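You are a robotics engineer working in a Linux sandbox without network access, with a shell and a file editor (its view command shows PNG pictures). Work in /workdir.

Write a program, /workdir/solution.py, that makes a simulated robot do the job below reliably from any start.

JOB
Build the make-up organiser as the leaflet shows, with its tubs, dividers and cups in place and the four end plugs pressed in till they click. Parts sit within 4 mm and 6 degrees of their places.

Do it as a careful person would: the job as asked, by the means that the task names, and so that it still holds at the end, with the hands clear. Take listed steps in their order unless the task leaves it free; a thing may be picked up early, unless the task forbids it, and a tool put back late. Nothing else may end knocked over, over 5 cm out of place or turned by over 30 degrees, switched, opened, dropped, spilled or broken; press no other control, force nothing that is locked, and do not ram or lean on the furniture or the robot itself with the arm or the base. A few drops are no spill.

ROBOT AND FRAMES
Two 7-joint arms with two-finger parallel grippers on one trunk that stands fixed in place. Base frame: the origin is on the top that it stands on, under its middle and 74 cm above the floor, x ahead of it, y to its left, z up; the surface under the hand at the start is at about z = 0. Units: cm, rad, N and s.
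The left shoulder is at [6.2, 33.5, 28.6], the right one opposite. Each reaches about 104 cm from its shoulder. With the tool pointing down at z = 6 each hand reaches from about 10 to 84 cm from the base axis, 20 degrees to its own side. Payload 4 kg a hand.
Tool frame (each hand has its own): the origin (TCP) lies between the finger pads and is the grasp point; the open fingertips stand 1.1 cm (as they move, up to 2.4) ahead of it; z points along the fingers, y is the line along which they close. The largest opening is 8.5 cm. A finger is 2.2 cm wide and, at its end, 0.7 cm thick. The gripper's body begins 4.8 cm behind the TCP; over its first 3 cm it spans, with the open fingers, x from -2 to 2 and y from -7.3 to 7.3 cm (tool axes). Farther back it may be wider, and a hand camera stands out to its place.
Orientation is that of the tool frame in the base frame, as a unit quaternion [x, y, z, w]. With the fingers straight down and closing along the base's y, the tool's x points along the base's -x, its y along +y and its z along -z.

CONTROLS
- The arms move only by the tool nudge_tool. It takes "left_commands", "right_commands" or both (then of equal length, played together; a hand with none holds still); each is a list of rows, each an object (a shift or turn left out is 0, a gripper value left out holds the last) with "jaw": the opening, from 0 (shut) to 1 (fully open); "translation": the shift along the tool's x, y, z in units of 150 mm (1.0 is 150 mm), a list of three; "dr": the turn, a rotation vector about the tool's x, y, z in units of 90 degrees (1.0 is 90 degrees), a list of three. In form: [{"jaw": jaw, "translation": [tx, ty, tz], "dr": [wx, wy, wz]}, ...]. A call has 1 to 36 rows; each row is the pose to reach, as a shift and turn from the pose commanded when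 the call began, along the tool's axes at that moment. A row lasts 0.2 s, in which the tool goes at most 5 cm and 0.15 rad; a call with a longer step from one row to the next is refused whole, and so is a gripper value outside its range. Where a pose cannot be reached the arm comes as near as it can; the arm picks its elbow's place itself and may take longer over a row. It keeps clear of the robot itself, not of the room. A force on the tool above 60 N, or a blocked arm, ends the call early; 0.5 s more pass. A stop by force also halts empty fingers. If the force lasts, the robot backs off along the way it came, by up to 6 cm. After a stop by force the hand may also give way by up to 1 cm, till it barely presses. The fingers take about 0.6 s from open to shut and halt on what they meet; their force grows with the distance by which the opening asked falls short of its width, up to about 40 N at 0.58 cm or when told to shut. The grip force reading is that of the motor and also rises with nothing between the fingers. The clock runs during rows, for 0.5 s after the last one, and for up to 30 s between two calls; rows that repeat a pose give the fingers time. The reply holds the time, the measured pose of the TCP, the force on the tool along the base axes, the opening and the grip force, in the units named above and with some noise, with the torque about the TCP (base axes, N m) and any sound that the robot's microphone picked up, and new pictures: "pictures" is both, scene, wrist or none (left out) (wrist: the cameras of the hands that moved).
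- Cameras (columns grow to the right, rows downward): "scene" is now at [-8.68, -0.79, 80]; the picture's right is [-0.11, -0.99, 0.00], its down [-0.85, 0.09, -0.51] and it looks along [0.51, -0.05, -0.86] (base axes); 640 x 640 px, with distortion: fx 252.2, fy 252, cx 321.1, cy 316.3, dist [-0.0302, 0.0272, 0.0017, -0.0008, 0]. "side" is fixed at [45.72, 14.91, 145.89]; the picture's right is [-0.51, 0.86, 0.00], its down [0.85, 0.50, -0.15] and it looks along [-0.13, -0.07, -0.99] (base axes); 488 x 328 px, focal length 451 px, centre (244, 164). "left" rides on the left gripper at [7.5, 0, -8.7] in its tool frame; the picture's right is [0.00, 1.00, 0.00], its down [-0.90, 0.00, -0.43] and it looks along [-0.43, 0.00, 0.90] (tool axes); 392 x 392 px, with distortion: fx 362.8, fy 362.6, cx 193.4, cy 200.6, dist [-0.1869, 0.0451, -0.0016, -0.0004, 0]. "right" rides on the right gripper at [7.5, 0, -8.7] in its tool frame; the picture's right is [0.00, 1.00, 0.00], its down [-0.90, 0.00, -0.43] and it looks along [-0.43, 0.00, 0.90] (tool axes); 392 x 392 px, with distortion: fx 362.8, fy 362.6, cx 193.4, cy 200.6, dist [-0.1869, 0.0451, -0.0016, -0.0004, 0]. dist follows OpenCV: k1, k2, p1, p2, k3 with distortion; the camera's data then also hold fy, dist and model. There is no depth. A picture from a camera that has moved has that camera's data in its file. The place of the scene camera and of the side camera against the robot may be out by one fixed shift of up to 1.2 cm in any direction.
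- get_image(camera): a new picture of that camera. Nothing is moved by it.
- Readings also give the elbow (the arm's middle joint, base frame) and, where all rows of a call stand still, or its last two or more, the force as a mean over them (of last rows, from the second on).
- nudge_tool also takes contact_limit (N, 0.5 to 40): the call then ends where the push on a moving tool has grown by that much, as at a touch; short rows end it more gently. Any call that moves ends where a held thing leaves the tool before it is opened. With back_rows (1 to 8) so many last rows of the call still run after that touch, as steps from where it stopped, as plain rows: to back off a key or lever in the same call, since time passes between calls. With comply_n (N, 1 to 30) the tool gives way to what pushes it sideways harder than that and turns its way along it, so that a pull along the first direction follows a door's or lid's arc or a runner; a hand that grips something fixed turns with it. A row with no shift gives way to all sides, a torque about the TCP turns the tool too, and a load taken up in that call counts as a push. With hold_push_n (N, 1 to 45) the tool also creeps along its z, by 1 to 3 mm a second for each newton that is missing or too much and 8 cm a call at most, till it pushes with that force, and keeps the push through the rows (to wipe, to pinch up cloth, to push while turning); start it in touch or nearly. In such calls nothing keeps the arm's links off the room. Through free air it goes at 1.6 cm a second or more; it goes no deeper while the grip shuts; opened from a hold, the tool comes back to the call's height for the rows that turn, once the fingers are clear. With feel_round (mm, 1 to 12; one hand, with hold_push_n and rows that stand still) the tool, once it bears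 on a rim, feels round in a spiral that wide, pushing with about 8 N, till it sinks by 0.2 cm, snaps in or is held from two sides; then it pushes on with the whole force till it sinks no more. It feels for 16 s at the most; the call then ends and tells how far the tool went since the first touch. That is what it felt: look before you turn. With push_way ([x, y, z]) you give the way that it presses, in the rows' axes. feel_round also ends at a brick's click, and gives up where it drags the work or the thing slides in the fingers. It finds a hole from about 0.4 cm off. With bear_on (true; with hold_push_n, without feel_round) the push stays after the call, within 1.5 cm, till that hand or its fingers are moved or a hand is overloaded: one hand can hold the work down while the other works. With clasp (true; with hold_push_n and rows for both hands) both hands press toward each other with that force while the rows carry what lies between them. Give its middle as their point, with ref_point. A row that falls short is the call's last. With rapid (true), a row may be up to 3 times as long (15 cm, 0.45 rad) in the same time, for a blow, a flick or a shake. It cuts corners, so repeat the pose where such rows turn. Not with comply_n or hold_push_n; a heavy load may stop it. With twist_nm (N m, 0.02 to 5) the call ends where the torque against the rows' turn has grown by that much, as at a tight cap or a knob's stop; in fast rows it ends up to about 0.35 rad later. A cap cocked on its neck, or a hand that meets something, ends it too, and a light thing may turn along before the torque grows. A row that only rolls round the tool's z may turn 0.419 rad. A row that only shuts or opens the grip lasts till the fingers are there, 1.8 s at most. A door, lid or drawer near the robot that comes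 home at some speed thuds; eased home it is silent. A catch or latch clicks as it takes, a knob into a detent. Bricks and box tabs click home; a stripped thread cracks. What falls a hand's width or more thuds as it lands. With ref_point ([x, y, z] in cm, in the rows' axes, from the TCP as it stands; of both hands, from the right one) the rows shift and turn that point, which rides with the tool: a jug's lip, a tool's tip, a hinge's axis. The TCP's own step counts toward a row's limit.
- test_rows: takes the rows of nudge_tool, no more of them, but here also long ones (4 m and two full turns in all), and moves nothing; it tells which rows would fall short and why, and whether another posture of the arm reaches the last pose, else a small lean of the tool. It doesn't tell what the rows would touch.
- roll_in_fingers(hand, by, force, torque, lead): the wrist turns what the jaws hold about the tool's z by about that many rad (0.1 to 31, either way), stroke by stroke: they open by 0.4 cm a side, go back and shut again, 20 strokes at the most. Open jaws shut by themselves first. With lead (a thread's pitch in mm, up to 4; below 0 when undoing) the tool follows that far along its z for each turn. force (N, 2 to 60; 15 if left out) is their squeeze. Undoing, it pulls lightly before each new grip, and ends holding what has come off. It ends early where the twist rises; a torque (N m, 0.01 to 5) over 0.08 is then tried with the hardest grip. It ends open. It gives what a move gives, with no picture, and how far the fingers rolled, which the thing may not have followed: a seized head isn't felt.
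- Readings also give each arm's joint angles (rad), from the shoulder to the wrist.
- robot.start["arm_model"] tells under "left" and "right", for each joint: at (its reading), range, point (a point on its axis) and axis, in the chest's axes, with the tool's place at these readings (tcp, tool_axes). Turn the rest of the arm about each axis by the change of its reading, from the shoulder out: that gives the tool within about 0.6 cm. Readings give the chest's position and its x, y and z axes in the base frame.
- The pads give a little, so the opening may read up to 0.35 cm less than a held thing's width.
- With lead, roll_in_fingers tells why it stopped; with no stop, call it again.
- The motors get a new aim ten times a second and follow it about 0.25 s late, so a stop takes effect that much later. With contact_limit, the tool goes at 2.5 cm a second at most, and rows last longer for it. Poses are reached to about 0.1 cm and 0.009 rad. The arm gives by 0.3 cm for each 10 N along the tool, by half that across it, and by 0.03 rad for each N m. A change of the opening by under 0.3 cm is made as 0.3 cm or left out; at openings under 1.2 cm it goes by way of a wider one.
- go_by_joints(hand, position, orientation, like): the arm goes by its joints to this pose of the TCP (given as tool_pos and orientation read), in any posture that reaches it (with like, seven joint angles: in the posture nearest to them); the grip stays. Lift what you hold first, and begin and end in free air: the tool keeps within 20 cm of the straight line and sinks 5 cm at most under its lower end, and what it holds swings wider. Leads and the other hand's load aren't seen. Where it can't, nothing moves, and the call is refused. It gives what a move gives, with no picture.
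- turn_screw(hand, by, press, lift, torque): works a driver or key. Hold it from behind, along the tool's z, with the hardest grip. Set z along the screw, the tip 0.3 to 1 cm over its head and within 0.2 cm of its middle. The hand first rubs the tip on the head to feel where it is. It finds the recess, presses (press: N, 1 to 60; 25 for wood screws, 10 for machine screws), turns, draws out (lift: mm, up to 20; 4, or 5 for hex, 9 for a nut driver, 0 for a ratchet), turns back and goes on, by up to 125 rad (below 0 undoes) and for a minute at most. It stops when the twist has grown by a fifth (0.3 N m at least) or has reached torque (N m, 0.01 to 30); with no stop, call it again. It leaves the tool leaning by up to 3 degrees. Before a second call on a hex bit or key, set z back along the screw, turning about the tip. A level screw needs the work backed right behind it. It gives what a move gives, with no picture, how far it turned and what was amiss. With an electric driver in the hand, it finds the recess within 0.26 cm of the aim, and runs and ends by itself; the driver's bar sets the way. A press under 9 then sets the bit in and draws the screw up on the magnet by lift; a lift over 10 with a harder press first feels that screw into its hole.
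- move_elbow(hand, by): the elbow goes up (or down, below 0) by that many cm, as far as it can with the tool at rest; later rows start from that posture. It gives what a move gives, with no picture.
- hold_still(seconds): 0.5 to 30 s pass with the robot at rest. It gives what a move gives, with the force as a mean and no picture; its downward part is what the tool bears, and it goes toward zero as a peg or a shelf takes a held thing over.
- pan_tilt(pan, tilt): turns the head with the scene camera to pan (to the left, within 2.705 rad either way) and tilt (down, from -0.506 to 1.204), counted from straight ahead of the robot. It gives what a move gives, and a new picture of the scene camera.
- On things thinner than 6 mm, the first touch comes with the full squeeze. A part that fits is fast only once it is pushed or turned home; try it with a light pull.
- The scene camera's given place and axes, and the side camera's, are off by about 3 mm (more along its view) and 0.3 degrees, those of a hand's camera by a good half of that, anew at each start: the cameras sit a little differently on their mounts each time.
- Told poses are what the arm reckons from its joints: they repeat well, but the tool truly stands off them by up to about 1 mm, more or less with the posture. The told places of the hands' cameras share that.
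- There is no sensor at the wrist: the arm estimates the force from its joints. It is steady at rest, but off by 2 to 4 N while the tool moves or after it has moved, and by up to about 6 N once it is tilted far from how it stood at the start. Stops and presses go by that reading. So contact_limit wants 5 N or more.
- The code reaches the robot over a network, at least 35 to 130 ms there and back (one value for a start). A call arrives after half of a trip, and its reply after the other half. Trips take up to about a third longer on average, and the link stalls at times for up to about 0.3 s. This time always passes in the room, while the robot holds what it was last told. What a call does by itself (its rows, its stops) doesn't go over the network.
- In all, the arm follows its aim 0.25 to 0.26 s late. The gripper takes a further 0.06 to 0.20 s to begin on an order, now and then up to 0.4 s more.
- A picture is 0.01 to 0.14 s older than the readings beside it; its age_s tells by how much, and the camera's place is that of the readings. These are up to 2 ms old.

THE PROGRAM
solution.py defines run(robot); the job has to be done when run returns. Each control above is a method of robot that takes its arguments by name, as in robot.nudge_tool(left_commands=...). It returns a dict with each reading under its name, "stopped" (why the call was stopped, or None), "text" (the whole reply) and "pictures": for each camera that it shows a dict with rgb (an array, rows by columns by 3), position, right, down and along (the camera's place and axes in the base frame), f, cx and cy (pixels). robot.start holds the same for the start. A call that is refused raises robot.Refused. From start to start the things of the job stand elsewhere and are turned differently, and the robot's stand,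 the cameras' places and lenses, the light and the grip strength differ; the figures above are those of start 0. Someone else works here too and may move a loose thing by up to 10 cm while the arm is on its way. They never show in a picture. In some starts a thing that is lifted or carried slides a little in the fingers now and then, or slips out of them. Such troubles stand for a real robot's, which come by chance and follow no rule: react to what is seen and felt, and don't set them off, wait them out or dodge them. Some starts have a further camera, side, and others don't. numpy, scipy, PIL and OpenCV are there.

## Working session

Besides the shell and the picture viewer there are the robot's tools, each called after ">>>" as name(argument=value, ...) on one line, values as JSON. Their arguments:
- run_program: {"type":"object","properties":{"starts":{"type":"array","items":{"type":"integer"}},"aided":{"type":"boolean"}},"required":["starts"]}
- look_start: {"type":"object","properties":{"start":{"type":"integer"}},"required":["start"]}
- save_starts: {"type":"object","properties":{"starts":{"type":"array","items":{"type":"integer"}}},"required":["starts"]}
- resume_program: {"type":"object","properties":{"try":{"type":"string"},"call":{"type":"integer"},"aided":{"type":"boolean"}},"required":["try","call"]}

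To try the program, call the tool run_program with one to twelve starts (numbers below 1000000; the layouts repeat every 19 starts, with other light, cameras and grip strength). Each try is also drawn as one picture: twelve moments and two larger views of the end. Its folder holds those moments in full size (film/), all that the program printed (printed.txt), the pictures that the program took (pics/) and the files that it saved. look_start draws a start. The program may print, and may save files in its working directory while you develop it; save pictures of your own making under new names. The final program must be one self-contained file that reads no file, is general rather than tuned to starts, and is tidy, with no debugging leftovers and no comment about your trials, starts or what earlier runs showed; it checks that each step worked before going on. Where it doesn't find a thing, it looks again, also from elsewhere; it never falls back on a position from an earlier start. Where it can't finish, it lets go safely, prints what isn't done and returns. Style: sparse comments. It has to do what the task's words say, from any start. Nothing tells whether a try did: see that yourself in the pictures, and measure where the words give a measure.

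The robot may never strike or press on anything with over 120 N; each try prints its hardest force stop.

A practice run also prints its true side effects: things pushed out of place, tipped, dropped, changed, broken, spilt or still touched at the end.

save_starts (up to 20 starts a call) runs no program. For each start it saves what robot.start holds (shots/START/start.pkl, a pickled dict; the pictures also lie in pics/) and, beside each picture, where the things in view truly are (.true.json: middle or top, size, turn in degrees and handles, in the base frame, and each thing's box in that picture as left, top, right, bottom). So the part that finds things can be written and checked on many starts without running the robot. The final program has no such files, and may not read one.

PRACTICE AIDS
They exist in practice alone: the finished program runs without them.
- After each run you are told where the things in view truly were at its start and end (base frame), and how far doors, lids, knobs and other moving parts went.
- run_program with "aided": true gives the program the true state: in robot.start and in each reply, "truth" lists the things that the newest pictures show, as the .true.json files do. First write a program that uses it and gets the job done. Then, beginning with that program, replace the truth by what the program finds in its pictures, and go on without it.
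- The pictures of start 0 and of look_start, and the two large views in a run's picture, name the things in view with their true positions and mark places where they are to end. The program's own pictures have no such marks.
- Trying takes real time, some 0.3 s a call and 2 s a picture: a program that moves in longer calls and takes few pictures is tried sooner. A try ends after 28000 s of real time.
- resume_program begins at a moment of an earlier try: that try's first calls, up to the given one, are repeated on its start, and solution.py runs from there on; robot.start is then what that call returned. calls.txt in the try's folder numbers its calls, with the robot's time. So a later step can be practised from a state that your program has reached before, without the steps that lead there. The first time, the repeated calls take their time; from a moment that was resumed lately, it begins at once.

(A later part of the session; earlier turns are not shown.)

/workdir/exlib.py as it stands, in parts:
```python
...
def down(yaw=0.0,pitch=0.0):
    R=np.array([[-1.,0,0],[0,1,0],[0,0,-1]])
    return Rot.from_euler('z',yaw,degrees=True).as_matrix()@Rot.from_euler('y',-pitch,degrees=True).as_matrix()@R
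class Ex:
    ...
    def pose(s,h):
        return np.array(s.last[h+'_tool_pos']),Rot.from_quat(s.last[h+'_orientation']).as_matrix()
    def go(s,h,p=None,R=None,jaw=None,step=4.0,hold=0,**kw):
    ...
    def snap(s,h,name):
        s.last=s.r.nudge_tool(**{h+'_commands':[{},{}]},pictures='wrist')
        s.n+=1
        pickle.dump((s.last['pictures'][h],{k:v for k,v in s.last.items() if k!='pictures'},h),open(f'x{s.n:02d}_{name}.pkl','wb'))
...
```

```bash
cd /workdir; cat g4.py; cat ds.py mont.py; ls runs runs/005_start0 start0 start0/pics; cat shots/0/pics/*scene.true.json | head -c 3000
```

```text
from rs import *
def Rz(a): return rv([0,0,a])
def Ry(a): return rv([0,a,0])
def fk(q,side):
    R=Rz(-q[0])@Ry(q[1]); S=np.array([6,33,28.58]); E=S+42.08*R[:,2]; R=R@Rz(q[2])@Ry(q[3]); W=E+31.43*R[:,2]; R=R@Rz(q[4])@Ry(q[5])@Rz(q[6]+np.pi)
    u=(W-S)/np.linalg.norm(W-S); up=np.array([0,0,1.])-u*u[2]; e=E-S; sw=np.degrees(np.arctan2(np.cross(up,e)@u,up@e))
    M=np.diag([1,side,1]); return M@(W+30.95*R[:,2]),M@R@M,sw
for v in views('runs/004_start0/x*.pkl')[::2]:
    q=v.d[v.h+'_joint angles']; p,R,sw=fk(q,1 if v.h=='left' else -1)
    print(v.h,v.pt,p-v.pt,'%.2f'%np.degrees(Rot.from_matrix(R.T@v.Rt).magnitude()),'swivel %.0f'%sw,np.round(q,2))
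def fing(p,v):
    s=S(); g=v.gap/2+p['dg']; tip=p['tip']; w=1.1
    for k in(1,-1):
        y=k*g; yo=y+k*p['t']
        s.line([-w+.3,y,tip],[w-.3,y,tip],12)
        s.line([-w,y,tip-.4],[-w,y,tip-3.3],12)
        s.line([w,yo,tip-.45],[w,yo,tip-1.0],4)
        s.line([w,y+k*.15,tip-p['c']],[w,yo-k*.15,tip-p['c']],10)
    return s
out=[]
for s in range(19):
    d=pickle.load(open(f'shots/{s}/start.pkl','rb'))
    for h in('left','right'):
        v=V(d['pictures'][h],d,h); p=dict(inhand=1,tip=1.1,dg=0.,t=.667,c=.29,**{f'm{k}':0. for k in range(6)})
        sg={**{f'm{k}':.2 for k in range(3)},**{f'm{k}':.003 for k in range(3,6)}}
        p=solve([v],fing,p,'m0 m1 m2'.split(),sg,voff=0,sched=(12,9,6,4,3),fing=False,quiet=True)
        p=solve([v],fing,p,'m0 m1 m2 m3 m4 m5 c t'.split(),sg,voff=0,sched=(3,2,2,1.5),fing=False,quiet=True)
        told=v.Rt.T@(v.p['position']-v.pt)-MT
        out.append([*told,*[p[f'm{k}'] for k in range(3)],*[np.degrees(p[f'm{k}']) for k in range(3,6)],p['c'],p['t']])
out=np.array(out); print(out[:16]); print(np.median(out,0)); print(out.std(0)); print([np.corrcoef(out[:,k],out[:,3+k])[0,1] for k in range(3)])
import pickle,glob,numpy as np,cv2
from mont import mont
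def load(pat): return [(f,)+pickle.load(open(f,'rb')) for f in sorted(glob.glob(pat))]
def show(items,cols,size,out,gamma=1.0):
    mont([np.clip(255*(p['rgb'][...,::-1]/255.)**gamma,0,255).astype(np.uint8) for f,p,*_ in items],cols,size,out,[f.split('/')[-1] for f,*_ in items])
import sys,cv2,numpy as np
def mont(files,cols,size,out,labels=None):
    ims=[]
    for i,f in enumerate(files):
        im=cv2.imread(f) if isinstance(f,str) else f
        if im is None: im=np.zeros((size,size,3),np.uint8)
        s=size/max(im.shape[:2]); im=cv2.resize(im,None,fx=s,fy=s,interpolation=cv2.INTER_AREA if s<1 else cv2.INTER_CUBIC)
        c=np.zeros((size,size,3),np.uint8); c[:im.shape[0],:im.shape[1]]=im[:size,:size]
        cv2.putText(c,str(labels[i] if labels else (f[-24:] if isinstance(f,str) else i)),(4,16),0,0.5,(0,255,255),1)
        ims.append(c)
    while len(ims)%cols: ims.append(np.zeros_like(ims[0]))
    cv2.imwrite(out,np.vstack([np.hstack(ims[i:i+cols]) for i in range(0,len(ims),cols)]))
if __name__=='__main__':
    mont(sys.argv[4:],int(sys.argv[1]),int(sys.argv[2]),sys.argv[3])
runs:
002_start1
003_start0
004_start0
005_start0

runs/005_start0:
calls.txt
film
film.png
pics
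printed.txt
solution.py
x01_left.pkl
x02_left.pkl
x03_left.pkl
x04_left.pkl
x05_left.pkl
x06_left.pkl
x07_right.pkl
x08_right.pkl
x09_right.pkl
x10_right.pkl
x11_right.pkl
x12_right.pkl

start0:
pics

start0/pics:
000_left.json
000_left.png
000_right.json
000_right.png
000_scene.json
000_scene.png
000_side.json
000_side.png
{"time_s": 0.0, "things": [{"name": "rack base", "centre": [31.6, -8.3, 1.3], "size": [22.0, 13.1, 2.6], "yaw": 10.0, "tilt": 0, "foot_top_z": [0.0, 2.6], "box": [306, 300, 360, 365]}, {"name": "grooved shelf", "centre": [51.6, 29.5, 2.0], "size": [22.0, 13.1, 3.4], "yaw": -8.0, "tilt": 1, "foot_top_z": [0.0, 4.0], "box": [199, 268, 249, 321]}, {"name": "ringed shelf", "centre": [45.4, -40.7, 2.2], "size": [22.0, 13.1, 3.4], "yaw": -94.0, "tilt": 0, "foot_top_z": [0.5, 3.9], "box": [380, 273, 445, 308]}, {"name": "rack post", "centre": [27.5, 22.1, 4.8], "size": [1.6, 1.6, 8.5], "yaw": -90.0, "tilt": 0, "foot_top_z": [0.5, 9.0], "box": [234, 338, 245, 352]}, {"name": "rack post", "centre": [27.5, 26.9, 4.8], "size": [1.6, 1.6, 8.5], "yaw": -90.0, "tilt": 0, "foot_top_z": [0.5, 9.0], "box": [218, 340, 231, 354]}, {"name": "rack post", "centre": [33.1, 22.2, 4.8], "size": [1.6, 1.6, 8.5], "yaw": -90.0, "tilt": 0, "foot_top_z": [0.5, 9.0], "box": [235, 323, 246, 337]}, {"name": "rack post", "centre": [33.1, 27.0, 4.8], "size": [1.6, 1.6, 8.5], "yaw": -90.0, "tilt": 0, "foot_top_z": [0.5, 9.0], "box": [220, 324, 232, 338]}, {"name": "little tub", "centre": [30.2, 33.6, 2.5], "size": [7.2, 9.0, 4.0], "yaw": -90.0, "tilt": 0, "foot_top_z": [0.5, 4.5], "box": [193, 330, 221, 361]}, {"name": "brush cup", "centre": [47.9, 10.3, 3.5], "size": [5.0, 5.0, 6.0], "yaw": -90.0, "tilt": 0, "foot_top_z": [0.5, 6.5], "box": [268, 284, 285, 304]}, {"name": "shelf divider",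 "centre": [30.3, 16.4, 2.6], "size": [0.4, 12.1, 4.2], "yaw": -90.0, "tilt": 0, "foot_top_z": [0.5, 4.7], "box": [258, 321, 262, 357]}, {"name": "rack post", "centre": [27.3, -35.2, 4.8], "size": [1.6, 1.6, 8.5], "yaw": -93.0, "tilt": 0, "foot_top_z": [0.5, 9.0], "box": [409, 322, 420, 336]}, {"name": "rack post", "centre": [27.0, -40.0, 4.8], "size": [1.6, 1.6, 8.5], "yaw": -93.0, "tilt": 0, "foot_top_z": [0.5, 9.0], "box": [422, 322, 435, 335]}, {"name": "rack post", "centre": [32.9, -35.5, 4.8], "size": [1.6, 1.6, 8.5], "yaw": -93.0, "tilt": 0, "foot_top_z": [0.5, 9.0], "box": [405, 308, 416, 322]}, {"name": "rack post", "centre": [32.6, -40.3, 4.8], "size": [1.6, 1.6, 8.5], "yaw": -93.0, "tilt": 0, "foot_top_z": [0.5, 9.0], "box": [418, 307, 430, 321]}, {"name": "little tub", "centre": [29.4, -46.8, 2.5], "size": [7.2, 9.0, 4.0], "yaw": -94.0, "tilt": 0, "foot_top_z": [0.5, 4.5], "box": [427, 311, 457, 338]}, {"name": "brush cup", "centre": [48.3, -24.5, 3.5], "size": [5.0, 5.0, 6.0], "yaw": -94.0, "tilt": 0, "foot_top_z": [0.5, 6.5], "box": [361, 275, 377, 295]}]}
```

```bash
cd /workdir; cat exlib.py > solution.py; cat >> solution.py <<'EOF'
def rv(w): return Rot.from_rotvec(w).as_matrix()
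def ik(p,R,side):
    M=np.diag([1,side,1]); p=M@p; R=M@R@M
    d=p-30.95*R[:,2]-[6,33,28.58]; D=np.linalg.norm(d); a,b=42.08,31.43
    az=np.arctan2(d[1],d[0]); q4=np.pi-np.arccos((a*a+b*b-D*D)/(2*a*b)); q2=np.arctan2(np.hypot(*d[:2]),d[2])-np.arccos((a*a+D*D-b*b)/(2*a*D))
    W=(rv([0,0,az])@rv([0,q2+q4,0])).T@R@rv([0,0,np.pi])
    q5,q6,q7=Rot.from_matrix(W).as_euler('ZYZ')
    return [-az,q2,0.,q4,q5,q6,q7]
def run(robot):
    e=Ex(robot)
    pickle.dump(robot.start,open('start.pkl','wb'))
    for h,s in(('left',1),('right',-1)):
        p,R=e.pose(h); e.go(h,[min(p[0],42),p[1],37])
    for h,s in(('left',1),('right',-1)):
        p=np.array([38,s*40.,35]); R=down(s*90,-25); q=ik(p,R,s)
        e.last=robot.go_by_joints(hand=h,position=list(p),orientation=list(Rot.from_matrix(R).as_quat()),like=[float(x) for x in q])
        print(np.array(q),e.last[h+'_joint angles'],e.pose(h)[0],e.last['t'],e.last['stopped'])
    for h,s in(('left',1),('right',-1)):
        for x,y in((30,44),(48,46),(46,26),(42,8),(28,8),(30,26)):
            e.go(h,[x,s*y+s*3,34],down(s*90,-25),hold=1); e.snap(h,h); print(e.last[h+'_joint angles'])
        e.go(h,[38,s*40,35])
EOF
```

```text
(no output)
```

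>>> run_program(starts=[1,2,3,4,5,6,7,8,9], aided=true)

```text
start 1: the program ran to its end; ended at 48 s after 30 calls; force stops 0; side effects: none; picture: runs/006_start1/film.png
truly, at the start (base frame, cm): rack base middle [40.4, 9.2, 1.3], turned -84.0 degrees; grooved shelf middle [40.7, 46.5, 2.2], turned -90.0 degrees; ringed shelf middle [40.7, -25.5, 2.2], turned -90.0 degrees; rack post middle [23.2, 42.3, 4.8], turned -90.0 degrees; rack post middle [23.2, 47.1, 4.8], turned -90.0 degrees; rack post middle [28.8, 42.3, 4.8], turned -90.0 degrees; rack post middle [28.8, 47.1, 4.8], turned -90.0 degrees; little tub middle [26.0, 53.7, 2.5], turned -90.0 degrees; brush cup middle [45.2, 29.4, 3.5], turned 176.0 degrees; shelf divider middle [26.0, 36.5, 2.6], turned -90.0 degrees; rack post middle [23.2, -21.3, 4.8], turned -90.0 degrees; rack post middle [23.2, -26.1, 4.8], turned -90.0 degrees; rack post middle [28.8, -21.3, 4.8], turned -90.0 degrees; rack post middle [28.8, -26.1, 4.8], turned -90.0 degrees; little tub middle [26.0, -32.7, 2.5], turned -90.0 degrees; brush cup middle [43.5, -9.3, 3.5], turned -90.0 degrees
truly, at the end (base frame, cm): rack base middle [40.4, 9.2, 1.3], turned -84.0 degrees; grooved shelf middle [40.7, 46.5, 2.2], turned -90.0 degrees; ringed shelf middle [40.7, -25.5, 2.2], turned -90.0 degrees; rack post middle [23.2, 42.3, 4.8], turned -90.0 degrees; rack post middle [23.2, 47.1, 4.8], turned -90.0 degrees; rack post middle [28.8, 42.3, 4.8], turned -90.0 degrees; rack post middle [28.8, 47.1, 4.8], turned -90.0 degrees; little tub middle [26.0, 53.7, 2.5], turned -90.0 degrees; brush cup middle [45.2, 29.4, 3.5], turned 176.0 degrees; shelf divider middle [26.0, 36.5, 2.6], turned -90.0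 degrees; rack post middle [23.2, -21.3, 4.8], turned -90.0 degrees; rack post middle [23.2, -26.1, 4.8], turned -90.0 degrees; rack post middle [28.8, -21.3, 4.8], turned -90.0 degrees; rack post middle [28.8, -26.1, 4.8], turned -90.0 degrees; little tub middle [26.0, -32.7, 2.5], turned -90.0 degrees; brush cup middle [43.5, -9.3, 3.5], turned -90.0 degrees
, 1.627, -0.37, 1.59, 2.176] [38.02 39.97 34.99] 10.0 None
[-0.56  0.17  0.    1.62 -0.37  1.59  2.17] [-0.602, 0.171, -0.044, 1.625, -0.361, 1.587, 2.168] [ 37.9  -40.03  34.99] 12.7 None
left go [30. 47. 34.] got [29.89 47.05 34.03] ang 0.12 F [0.6, 0.4, 0.9] gap 8.51 0.0 stop None t 14.1
[-0.735, 0.136, 0.136, 1.7, -0.297, 1.648, 2.471]
left go [48. 49. 34.] got [48.06 49.04 33.95] ang 0.16 F [0.1, -0.2, 0.1] gap 8.51 0.1 stop None t 16.9
[-0.574, 0.49, 0.061, 1.197, -0.382, 1.714, 2.197]
left go [46. 29. 34.] got [45.97 28.94 34.03] ang 0.19 F [0.9, -0.1, -1.0] gap 8.51 0.1 stop None t 20.2
[-0.276, 0.253, -0.065, 1.553, -0.412, 1.445, 1.857]
left go [42. 11. 34.] got [41.99 10.93 34.  ] ang 0.19 F [0.0, 0.7, 1.1] gap 8.51 0.0 stop None t 23.2
[0.045, 0.171, -0.234, 1.663, -0.403, 1.216, 1.419]
left go [28. 11. 34.] got [27.95 11.02 34.  ] ang 0.32 F [1.3, 0.7, 0.1] gap 8.51 0.0 stop None t 25.9
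[0.056, -0.157, -0.262, 1.984, -0.494, 1.21, 1.408]
left go [30. 29. 34.] got [29.96 29.08 34.  ] ang 0.13 F [0.5, -0.3, 0.6] gap 8.51 0.2 stop None t 28.7
[-0.152, -0.119, 0.19, 1.955, -0.389, 1.464, 1.983]
left go [38. 40. 35.] got [38.06 40.03 35.09] ang 0.13 F [0.7, -0.7, 0.4] gap 8.51 0.0 stop None t 31.3
right go [ 30. -47.  34.] got [ 36.93 -40.91  34.88] ang 0.62 F [-0.7, 1.2, -2.1] gap 8.51 0.1 stop stopped in row 2 (right hand): the arm was blocked; the commanded pose is now the measured one t 32.3
[-0.623, 0.164, -0.031, 1.635, -0.349, 1.595, 2.206]
right go [ 48. -49.  34.] got [ 37.35 -40.97  34.96] ang 0.95 F [-0.4, 1.5, -1.8] gap 8.51 0.0 stop stopped in row 2 (right hand): the arm was blocked; the commanded pose is now the measured one t 34.2
[-0.62, 0.169, -0.035, 1.625, -0.349, 1.597, 2.206]
right go [ 46. -29.  34.] got [ 46.02 -28.98  33.99] ang 0.30 F [0.3, 0.5, -1.7] gap 8.51 0.0 stop None t 36.9
[-0.353, 0.26, -0.164, 1.548, -0.391, 1.438, 1.836]
right go [ 42. -11.  34.] got [ 42.03 -10.94  34.  ] ang 0.13 F [-0.2, -0.5, -1.9] gap 8.51 0.0 stop None t 39.9
[-0.031, 0.18, -0.323, 1.66, -0.389, 1.211, 1.408]
right go [ 28. -11.  34.] got [ 27.96 -10.97  33.96] ang 0.44 F [0.4, -0.4, -0.3] gap 8.51 0.1 stop None t 42.5
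[-0.03, -0.164, -0.339, 1.984, -0.501, 1.21, 1.414]
right go [ 30. -29.  34.] got [ 30.   -29.05  33.94] ang 0.26 F [0.2, 0.6, -1.5] gap 8.51 0.0 stop None t 45.4
[-0.227, -0.112, 0.122, 1.953, -0.396, 1.47, 1.995]
right go [ 38. -40.  35.] got [ 37.99 -40.07  35.02] ang 0.13 F [-1.1, 0.7, -1.1] gap 8.51 0.1 stop None t 48.0

start 2: the program ran to its end; ended at 45 s after 30 calls; force stops 0; side effects: none; picture: runs/006_start2/film.png
truly, at the start (base frame, cm): rack base middle [29.7, 9.1, 1.3], turned 32.0 degrees; grooved shelf middle [42.3, 55.1, 2.0], turned 171.0 degrees; ringed shelf middle [44.0, -29.3, 2.0], turned 41.0 degrees; rack post middle [20.0, 42.6, 4.8], turned -91.0 degrees; rack post middle [20.0, 47.4, 4.8], turned -91.0 degrees; rack post middle [25.6, 42.6, 4.8], turned -91.0 degrees; rack post middle [25.6, 47.4, 4.8], turned -91.0 degrees; little tub middle [22.9, 54.0, 2.5], turned -91.0 degrees; brush cup middle [41.8, 30.2, 3.5], turned 120.0 degrees; shelf divider middle [22.7, 36.8, 2.6], turned -91.0 degrees; rack post middle [18.9, -21.0, 4.8], turned -91.0 degrees; rack post middle [18.8, -25.8, 4.8], turned -91.0 degrees; rack post middle [24.5, -21.1, 4.8], turned -91.0 degrees; rack post middle [24.4, -25.9, 4.8], turned -91.0 degrees; little tub middle [21.5, -32.5, 2.5], turned -91.0 degrees; brush cup middle [40.7, -12.0, 3.5], turned 77.0 degrees
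truly, at the end (base frame, cm): rack base middle [29.7, 9.1, 1.3], turned 32.0 degrees; grooved shelf middle [42.3, 55.1, 2.0], turned 171.0 degrees; ringed shelf middle [44.0, -29.3, 2.0], turned 41.0 degrees; rack post middle [20.0, 42.6, 4.8], turned -91.0 degrees; rack post middle [20.0, 47.4, 4.8], turned -91.0 degrees; rack post middle [25.6, 42.6, 4.8], turned -91.0 degrees; rack post middle [25.6, 47.4, 4.8], turned -91.0 degrees; little tub middle [22.9, 54.0, 2.5], turned -91.0 degrees; brush cup middle [41.8, 30.2, 3.5], turned 120.0 degrees; shelf divider middle [22.7, 36.8, 2.6], turned -91.0 degrees; rack post middle [18.9, -21.0, 4.8], turned -91.0 degrees; rack post middle [18.8, -25.8, 4.8], turned -91.0 degrees; rack post middle [24.5, -21.1, 4.8], turned -91.0 degrees; rack post middle [24.4, -25.9, 4.8], turned -91.0 degrees; little tub middle [21.5, -32.5, 2.5], turned -91.0 degrees; brush cup middle [40.7, -12.0, 3.5], turned 77.0 degrees
17  0.    1.62 -0.37  1.59  2.17] [-0.595, 0.171, -0.035, 1.627, -0.361, 1.585, 2.169] [ 37.95 -40.04  34.95] 9.9 None
left go [30. 47. 34.] got [29.98 47.06 34.04] ang 0.13 F [-0.2, 0.8, 0.4] gap 8.51 0.1 stop None t 11.3
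[-0.745, 0.138, 0.12, 1.696, -0.293, 1.648, 2.466]
left go [48. 49. 34.] got [48.04 48.9  33.97] ang 0.40 F [-2.1, 0.6, -0.2] gap 8.51 0.1 stop None t 14.3
[-0.578, 0.489, 0.045, 1.197, -0.372, 1.71, 2.19]
left go [46. 29. 34.] got [45.98 28.94 34.  ] ang 0.23 F [-1.1, -0.4, -0.6] gap 8.51 0.0 stop None t 17.3
[-0.29, 0.251, -0.079, 1.555, -0.412, 1.442, 1.861]
left go [42. 11. 34.] got [41.93 11.01 33.97] ang 0.15 F [-1.2, -0.6, 0.5] gap 8.51 0.1 stop None t 20.3
[0.031, 0.169, -0.248, 1.667, -0.403, 1.215, 1.424]
left go [28. 11. 34.] got [27.99 10.96 34.01] ang 0.13 F [-0.4, -0.1, 0.7] gap 8.51 0.0 stop None t 22.9
[0.045, -0.157, -0.278, 1.981, -0.489, 1.208, 1.401]
left go [30. 29. 34.] got [29.89 29.02 34.06] ang 0.00 F [-1.0, -0.8, -0.5] gap 8.51 0.1 stop None t 25.7
[-0.161, -0.12, 0.18, 1.957, -0.389, 1.466, 1.984]
left go [38. 40. 35.] got [38.05 40.08 34.97] ang 0.15 F [-1.9, -0.4, 1.0] gap 8.51 0.0 stop None t 28.2
right go [ 30. -47.  34.] got [ 36.79 -40.94  34.89] ang 0.44 F [1.4, 1.7, -3.6] gap 8.51 0.1 stop stopped in row 2 (right hand): the arm was blocked (forearm on something outside); the commanded pose is now the measured one t 29.2
[-0.62, 0.161, -0.023, 1.641, -0.351, 1.595, 2.213]
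right go [ 48. -49.  34.] got [ 37.91 -41.11  35.2 ] ang 1.58 F [-0.1, 2.1, -2.3] gap 8.51 0.0 stop stopped in row 2 (right hand): the arm was blocked (forearm on something outside); the commanded pose is now the measured one t 31.1
[-0.607, 0.178, -0.03, 1.606, -0.349, 1.6, 2.21]
right go [ 46. -29.  34.] got [ 46.02 -29.02  33.97] ang 0.48 F [-0.6, 1.1, -2.9] gap 8.51 0.0 stop None t 33.9
[-0.347, 0.253, -0.154, 1.557, -0.396, 1.429, 1.838]
right go [ 42. -11.  34.] got [ 41.98 -10.99  34.02] ang 0.34 F [-0.5, 0.1, -3.1] gap 8.51 0.1 stop None t 36.8
[-0.028, 0.18, -0.316, 1.658, -0.393, 1.216, 1.412]
right go [ 28. -11.  34.] got [ 28.01 -11.01  34.  ] ang 0.15 F [1.1, 2.1, -3.0] gap 8.51 0.0 stop None t 39.4
[-0.024, -0.157, -0.333, 1.977, -0.497, 1.216, 1.417]
right go [ 30. -29.  34.] got [ 29.89 -29.02  34.09] ang 0.08 F [0.0, 3.3, -3.1] gap 8.51 0.0 stop None t 42.2
[-0.225, -0.117, 0.122, 1.953, -0.394, 1.471, 1.991]
right go [ 38. -40.  35.] got [ 38.02 -40.05  34.96] ang 0.25 F [-0.1, 1.3, -2.2] gap 8.51 0.1 stop None t 44.5

start 3: the program ran to its end; ended at 44 s after 30 calls; force stops 0; side effects: none; picture: runs/006_start3/film.png
truly, at the start (base frame, cm): rack base middle [34.4, 4.9, 1.3], turned 4.0 degrees; grooved shelf middle [40.7, 36.5, 2.2], turned -90.0 degrees; ringed shelf middle [45.9, -33.7, 2.0], turned -3.0 degrees; rack post middle [23.2, 32.3, 4.8], turned -90.0 degrees; rack post middle [23.2, 37.1, 4.8], turned -90.0 degrees; rack post middle [28.8, 32.3, 4.8], turned -90.0 degrees; rack post middle [28.8, 37.1, 4.8], turned -90.0 degrees; little tub middle [26.0, 43.7, 2.5], turned -90.0 degrees; brush cup middle [44.3, 19.5, 3.5], turned 77.0 degrees; shelf divider middle [26.0, 26.5, 2.6], turned -90.0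 degrees; rack post middle [21.7, -29.0, 4.8], turned -90.0 degrees; rack post middle [21.7, -33.8, 4.8], turned -90.0 degrees; rack post middle [27.3, -28.9, 4.8], turned -90.0 degrees; rack post middle [27.3, -33.7, 4.8], turned -90.0 degrees; little tub middle [24.5, -40.4, 2.5], turned -90.0 degrees; brush cup middle [41.9, -16.9, 3.5], turned -90.0 degrees
truly, at the end (base frame, cm): rack base middle [34.4, 4.9, 1.3], turned 4.0 degrees; grooved shelf middle [40.7, 36.5, 2.2], turned -90.0 degrees; ringed shelf middle [45.9, -33.7, 2.0], turned -3.0 degrees; rack post middle [23.2, 32.3, 4.8], turned -90.0 degrees; rack post middle [23.2, 37.1, 4.8], turned -90.0 degrees; rack post middle [28.8, 32.3, 4.8], turned -90.0 degrees; rack post middle [28.8, 37.1, 4.8], turned -90.0 degrees; little tub middle [26.0, 43.7, 2.5], turned -90.0 degrees; brush cup middle [44.3, 19.5, 3.5], turned 77.0 degrees; shelf divider middle [26.0, 26.5, 2.6], turned -90.0 degrees; rack post middle [21.7, -29.0, 4.8], turned -90.0 degrees; rack post middle [21.7, -33.8, 4.8], turned -90.0 degrees; rack post middle [27.3, -28.9, 4.8], turned -90.0 degrees; rack post middle [27.3, -33.7, 4.8], turned -90.0 degrees; little tub middle [24.5, -40.4, 2.5], turned -90.0 degrees; brush cup middle [41.9, -16.9, 3.5], turned -90.0 degrees
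o [ 42.   -14.05  37.  ] got [ 42.03 -14.1   37.05] ang 0.26 F [-1.1, 2.0, -0.8] gap 8.51 0.1 stop None t 2.6
[-0.56  0.17  0.    1.62 -0.37  1.59  2.17] [-0.606, 0.171, -0.049, 1.625, -0.358, 1.583, 2.166] [37.98 40.03 34.98] 5.4 None
[-0.56  0.17  0.    1.62 -0.37  1.59  2.17] [-0.592, 0.171, -0.031, 1.627, -0.363, 1.585, 2.169] [ 38.   -40.03  34.97] 7.9 None
left go [30. 47. 34.] got [29.93 46.98 34.01] ang 0.16 F [-2.3, -1.4, 1.6] gap 8.51 0.1 stop None t 9.3
[-0.791, 0.138, 0.066, 1.696, -0.288, 1.646, 2.456]
left go [48. 49. 34.] got [48.03 49.09 34.03] ang 0.26 F [-1.4, 0.0, 2.0] gap 8.51 0.1 stop None t 12.2
[-0.588, 0.492, 0.038, 1.194, -0.374, 1.714, 2.185]
left go [46. 29. 34.] got [45.92 29.02 34.06] ang 0.36 F [-0.6, 0.8, 1.1] gap 8.51 0.1 stop None t 15.1
[-0.297, 0.251, -0.089, 1.555, -0.408, 1.442, 1.861]
left go [42. 11. 34.] got [42.06 10.9  34.08] ang 0.41 F [-1.7, 0.1, 0.0] gap 8.51 0.1 stop None t 18.0
[0.028, 0.173, -0.255, 1.66, -0.401, 1.215, 1.41]
left go [28. 11. 34.] got [28.03 10.99 33.94] ang 0.18 F [-1.1, 0.5, 0.0] gap 8.51 0.1 stop None t 20.6
[0.038, -0.154, -0.283, 1.981, -0.49, 1.21, 1.407]
left go [30. 29. 34.] got [29.99 29.08 34.01] ang 0.18 F [-0.7, -1.4, 0.7] gap 8.51 0.1 stop None t 23.3
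[-0.171, -0.115, 0.171, 1.953, -0.391, 1.468, 1.986]
left go [38. 40. 35.] got [38.   40.12 34.99] ang 0.15 F [-1.4, -2.0, -0.7] gap 8.51 0.0 stop None t 25.7
right go [ 30. -47.  34.] got [ 29.95 -47.01  34.05] ang 0.13 F [-0.8, 0.6, 0.6] gap 8.51 0.0 stop None t 27.1
[-0.777, 0.138, 0.082, 1.696, -0.29, 1.648, 2.459]
right go [ 48. -49.  34.] got [ 47.99 -49.01  33.95] ang 0.26 F [-2.4, 0.8, -1.2] gap 8.51 0.0 stop None t 30.0
[-0.579, 0.492, 0.052, 1.196, -0.377, 1.716, 2.192]
right go [ 46. -29.  34.] got [ 46.17 -29.05  34.04] ang 0.58 F [-1.2, 1.0, -2.0] gap 8.51 0.1 stop None t 33.0
[-0.283, 0.251, -0.072, 1.553, -0.414, 1.438, 1.852]
right go [ 42. -11.  34.] got [ 41.88 -10.98  34.05] ang 0.18 F [-1.7, 0.9, -0.3] gap 8.51 0.0 stop None t 35.9
[0.035, 0.166, -0.243, 1.669, -0.407, 1.213, 1.422]
right go [ 28. -11.  34.] got [ 28.01 -11.12  33.97] ang 0.30 F [-0.1, 2.6, 0.1] gap 8.51 0.0 stop None t 38.5
[0.045, -0.152, -0.269, 1.979, -0.49, 1.215, 1.412]
right go [ 30. -29.  34.] got [ 29.9  -28.97  34.2 ] ang 0.34 F [-1.1, 1.0, -0.4] gap 8.51 0.0 stop None t 41.2
[-0.161, -0.12, 0.175, 1.95, -0.387, 1.471, 1.976]
right go [ 38. -40.  35.] got [ 38.02 -40.15  34.9 ] ang 0.11 F [-0.4, 1.5, -0.2] gap 8.51 0.1 stop None t 43.7

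start 4: the program ran to its end; ended at 45 s after 30 calls; force stops 0; side effects: none; picture: runs/006_start4/film.png
truly, at the start (base frame, cm): rack base middle [34.2, -2.4, 1.3], turned 177.0 degrees; grooved shelf middle [39.0, 34.4, 2.2], turned -90.0 degrees; ringed shelf middle [44.2, -37.3, 2.0], turned 14.0 degrees; rack post middle [21.5, 30.3, 4.8], turned -90.0 degrees; rack post middle [21.5, 35.1, 4.8], turned -90.0 degrees; rack post middle [27.1, 30.3, 4.8], turned -90.0 degrees; rack post middle [27.1, 35.1, 4.8], turned -90.0 degrees; little tub middle [24.4, 41.7, 2.5], turned -90.0 degrees; brush cup middle [41.7, 18.2, 3.5], turned -90.0 degrees; shelf divider middle [24.3, 24.5, 2.6], turned -90.0 degrees; rack post middle [21.6, -31.9, 4.8], turned -88.0 degrees; rack post middle [21.8, -36.7, 4.8], turned -88.0 degrees; rack post middle [27.2, -31.7, 4.8], turned -88.0 degrees; rack post middle [27.4, -36.5, 4.8], turned -88.0 degrees; little tub middle [24.8, -43.2, 2.5], turned -88.0 degrees; brush cup middle [40.7, -18.3, 3.5], turned -167.0 degrees
truly, at the end (base frame, cm): rack base middle [34.2, -2.4, 1.3], turned 177.0 degrees; grooved shelf middle [39.0, 34.4, 2.2], turned -90.0 degrees; ringed shelf middle [44.2, -37.3, 2.0], turned 14.0 degrees; rack post middle [21.5, 30.3, 4.8], turned -90.0 degrees; rack post middle [21.5, 35.1, 4.8], turned -90.0 degrees; rack post middle [27.1, 30.3, 4.8], turned -90.0 degrees; rack post middle [27.1, 35.1, 4.8], turned -90.0 degrees; little tub middle [24.4, 41.7, 2.5], turned -90.0 degrees; brush cup middle [41.7, 18.2, 3.5], turned -90.0 degrees; shelf divider middle [24.3, 24.5, 2.6], turned -90.0 degrees; rack post middle [21.6, -31.9, 4.8], turned -88.0 degrees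; rack post middle [21.8, -36.7, 4.8], turned -88.0 degrees; rack post middle [27.2, -31.7, 4.8], turned -88.0 degrees; rack post middle [27.4, -36.5, 4.8], turned -88.0 degrees; little tub middle [24.8, -43.2, 2.5], turned -88.0 degrees; brush cup middle [40.7, -18.3, 3.5], turned -167.0 degrees
e t 1.0
right go [ 42.   -24.61  37.  ] got [ 41.96 -24.64  37.09] ang 0.23 F [0.9, 1.6, 0.7] gap 8.53 0.0 stop None t 2.4
[-0.56  0.17  0.    1.62 -0.37  1.59  2.17] [-0.6, 0.173, -0.044, 1.625, -0.36, 1.587, 2.164] [37.98 40.01 34.99] 5.1 None
[-0.56  0.17  0.    1.62 -0.37  1.59  2.17] [-0.564, 0.173, 0.002, 1.621, -0.367, 1.593, 2.175] [ 37.99 -40.01  35.02] 9.3 None
left go [30. 47. 34.] got [29.99 46.97 34.02] ang 0.28 F [0.4, -1.0, 0.5] gap 8.53 0.1 stop None t 10.7
[-0.789, 0.136, 0.072, 1.7, -0.291, 1.642, 2.463]
left go [48. 49. 34.] got [48.07 49.   33.93] ang 0.18 F [0.3, -1.2, 1.4] gap 8.53 0.0 stop None t 13.6
[-0.585, 0.492, 0.042, 1.197, -0.375, 1.709, 2.192]
left go [46. 29. 34.] got [45.97 28.98 33.99] ang 0.33 F [0.6, -0.7, -0.1] gap 8.53 0.1 stop None t 16.6
[-0.288, 0.257, -0.082, 1.548, -0.408, 1.449, 1.85]
left go [42. 11. 34.] got [42.01 10.97 34.03] ang 0.00 F [-0.1, -0.7, 0.5] gap 8.53 0.1 stop None t 19.4
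[0.03, 0.173, -0.248, 1.663, -0.405, 1.216, 1.422]
left go [28. 11. 34.] got [27.94 10.96 33.99] ang 0.12 F [1.0, -0.9, 1.1] gap 8.53 0.0 stop None t 22.0
[0.044, -0.157, -0.278, 1.983, -0.492, 1.208, 1.405]
left go [30. 29. 34.] got [29.94 29.04 34.06] ang 0.20 F [-0.1, -0.4, 0.2] gap 8.53 0.2 stop None t 24.8
[-0.164, -0.12, 0.175, 1.955, -0.387, 1.464, 1.977]
left go [38. 40. 35.] got [38.09 40.06 35.01] ang 0.23 F [0.2, -1.1, -0.5] gap 8.53 0.1 stop None t 27.2
right go [ 30. -47.  34.] got [ 29.96 -46.98  33.98] ang 0.30 F [0.8, 1.1, 0.2] gap 8.53 0.0 stop None t 28.6
[-0.75, 0.136, 0.115, 1.702, -0.295, 1.642, 2.471]
right go [ 48. -49.  34.] got [ 48.06 -49.1   34.01] ang 0.16 F [0.2, -0.2, -0.4] gap 8.53 0.0 stop None t 31.5
[-0.585, 0.492, 0.044, 1.196, -0.375, 1.712, 2.189]
right go [ 46. -29.  34.] got [ 45.96 -29.01  33.99] ang 0.16 F [0.3, 0.6, 0.8] gap 8.53 0.1 stop None t 34.5
[-0.29, 0.251, -0.082, 1.555, -0.41, 1.442, 1.852]
right go [ 42. -11.  34.] got [ 41.94 -10.94  33.96] ang 0.27 F [0.3, -0.6, 0.5] gap 8.53 0.1 stop None t 37.2
[0.031, 0.175, -0.25, 1.662, -0.401, 1.218, 1.421]
right go [ 28. -11.  34.] got [ 27.99 -11.05  33.9 ] ang 0.36 F [0.6, 0.4, 0.7] gap 8.53 0.0 stop None t 39.8
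[0.044, -0.157, -0.279, 1.983, -0.487, 1.206, 1.405]
right go [ 30. -29.  34.] got [ 29.94 -29.02  33.95] ang 0.23 F [-0.6, 1.2, 1.0] gap 8.53 0.0 stop None t 42.6
[-0.164, -0.117, 0.18, 1.958, -0.393, 1.464, 1.99]
right go [ 38. -40.  35.] got [ 37.96 -40.08  35.04] ang 0.00 F [-1.7, 0.5, 0.5] gap 8.53 0.1 stop None t 45.1

start 5: the program ran to its end; ended at 43 s after 30 calls; force stops 0; side effects: none; picture: runs/006_start5/film.png
truly, at the start (base frame, cm): rack base middle [36.4, 3.9, 1.3], turned 14.0 degrees; grooved shelf middle [49.4, 46.3, 2.0], turned 20.0 degrees; ringed shelf middle [44.8, -37.5, 2.0], turned 100.0 degrees; rack post middle [27.9, 36.1, 4.8], turned -89.0 degrees; rack post middle [27.8, 40.9, 4.8], turned -89.0 degrees; rack post middle [33.5, 36.1, 4.8], turned -89.0 degrees; rack post middle [33.4, 40.9, 4.8], turned -89.0 degrees; little tub middle [30.5, 47.5, 2.5], turned -89.0 degrees; brush cup middle [45.8, 24.5, 3.5], turned -10.0 degrees; shelf divider middle [30.7, 30.3, 2.6], turned -89.0 degrees; rack post middle [27.2, -27.4, 4.8], turned -93.0 degrees; rack post middle [26.9, -32.2, 4.8], turned -93.0 degrees; rack post middle [32.8, -27.7, 4.8], turned -93.0 degrees; rack post middle [32.5, -32.5, 4.8], turned -93.0 degrees; little tub middle [29.4, -39.0, 2.5], turned -93.0 degrees; brush cup middle [48.1, -16.5, 3.5], turned -93.0 degrees
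truly, at the end (base frame, cm): rack base middle [36.4, 3.9, 1.3], turned 14.0 degrees; grooved shelf middle [49.4, 46.3, 2.0], turned 20.0 degrees; ringed shelf middle [44.8, -37.5, 2.0], turned 100.0 degrees; rack post middle [27.9, 36.1, 4.8], turned -89.0 degrees; rack post middle [27.8, 40.9, 4.8], turned -89.0 degrees; rack post middle [33.5, 36.1, 4.8], turned -89.0 degrees; rack post middle [33.4, 40.9, 4.8], turned -89.0 degrees; little tub middle [30.5, 47.5, 2.5], turned -89.0 degrees; brush cup middle [45.8, 24.5, 3.5], turned -10.0 degrees; shelf divider middle [30.7, 30.3, 2.6], turned -89.0 degrees; rack post middle [27.2, -27.4, 4.8], turned -93.0 degrees; rack post middle [26.9, -32.2, 4.8], turned -93.0 degrees; rack post middle [32.8, -27.7, 4.8], turned -93.0 degrees; rack post middle [32.5, -32.5, 4.8], turned -93.0 degrees; little tub middle [29.4, -39.0, 2.5], turned -93.0 degrees; brush cup middle [48.1, -16.5, 3.5], turned -93.0 degrees
56  0.17  0.    1.62 -0.37  1.59  2.17] [-0.586, 0.171, -0.03, 1.625, -0.36, 1.587, 2.168] [37.95 39.98 34.96] 6.0 None
[-0.56  0.17  0.    1.62 -0.37  1.59  2.17] [-0.609, 0.171, -0.052, 1.625, -0.36, 1.587, 2.164] [ 37.97 -40.03  35.02] 8.5 None
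left go [30. 47. 34.] got [29.96 46.98 34.03] ang 0.20 F [0.5, -0.2, 0.7] gap 8.53 0.0 stop None t 9.9
[-0.777, 0.136, 0.087, 1.7, -0.293, 1.644, 2.464]
left go [48. 49. 34.] got [48.05 49.03 33.96] ang 0.13 F [-1.2, -0.2, 1.6] gap 8.53 0.1 stop None t 12.8
[-0.581, 0.49, 0.051, 1.197, -0.379, 1.71, 2.196]
left go [46. 29. 34.] got [46.05 28.99 33.99] ang 0.42 F [-2.1, -0.2, 1.9] gap 8.53 0.0 stop None t 15.7
[-0.284, 0.253, -0.073, 1.553, -0.412, 1.442, 1.85]
left go [42. 11. 34.] got [41.86 10.98 34.  ] ang 0.12 F [0.2, 1.1, 1.8] gap 8.53 0.1 stop None t 18.6
[0.035, 0.169, -0.243, 1.667, -0.405, 1.216, 1.422]
left go [28. 11. 34.] got [28.05 11.05 34.05] ang 0.44 F [-0.1, 0.3, 1.4] gap 8.53 0.1 stop None t 21.1
[0.045, -0.154, -0.272, 1.977, -0.489, 1.215, 1.41]
left go [30. 29. 34.] got [29.91 29.08 33.96] ang 0.23 F [-0.4, -1.4, 0.7] gap 8.53 0.2 stop None t 23.9
[-0.166, -0.122, 0.178, 1.96, -0.391, 1.461, 1.988]
left go [38. 40. 35.] got [38.03 40.06 34.98] ang 0.00 F [-0.9, -1.2, 1.0] gap 8.53 0.1 stop None t 26.4
right go [ 30. -47.  34.] got [ 30.23 -45.88  34.09] ang 1.84 F [0.0, 0.0, 0.2] gap 8.53 0.1 stop None t 27.7
[-0.777, 0.131, 0.049, 1.705, -0.291, 1.644, 2.456]
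right go [ 48. -49.  34.] got [ 30.22 -45.85  34.11] ang 1.61 F [-0.5, -0.4, 3.1] gap 8.53 0.1 stop stopped in row 2 (right hand): the arm was blocked (forearm on something outside); the commanded pose is now the measured one t 29.5
[-0.777, 0.131, 0.049, 1.705, -0.291, 1.646, 2.452]
right go [ 46. -29.  34.] got [ 45.98 -28.99  33.87] ang 0.15 F [-1.3, -0.3, 0.1] gap 8.53 0.0 stop None t 32.4
[-0.36, 0.26, -0.175, 1.553, -0.387, 1.431, 1.829]
right go [ 42. -11.  34.] got [ 41.99 -11.03  34.06] ang 0.27 F [-1.7, -1.6, 0.7] gap 8.53 0.0 stop None t 35.2
[-0.038, 0.18, -0.333, 1.656, -0.382, 1.216, 1.407]
right go [ 28. -11.  34.] got [ 27.91 -10.96  33.99] ang 0.36 F [0.3, -0.8, -0.1] gap 8.53 0.2 stop None t 37.8
[-0.038, -0.164, -0.346, 1.984, -0.503, 1.213, 1.417]
right go [ 30. -29.  34.] got [ 29.93 -29.    33.91] ang 0.29 F [0.1, 0.4, -0.5] gap 8.53 0.0 stop None t 40.5
[-0.237, -0.119, 0.113, 1.96, -0.398, 1.463, 1.993]
right go [ 38. -40.  35.] got [ 38.08 -40.06  34.97] ang 0.11 F [-0.2, 0.9, 1.7] gap 8.53 0.0 stop None t 42.9

start 6: the program ran to its end; ended at 43 s after 30 calls; force stops 0; side effects: none; picture: runs/006_start6/film.png
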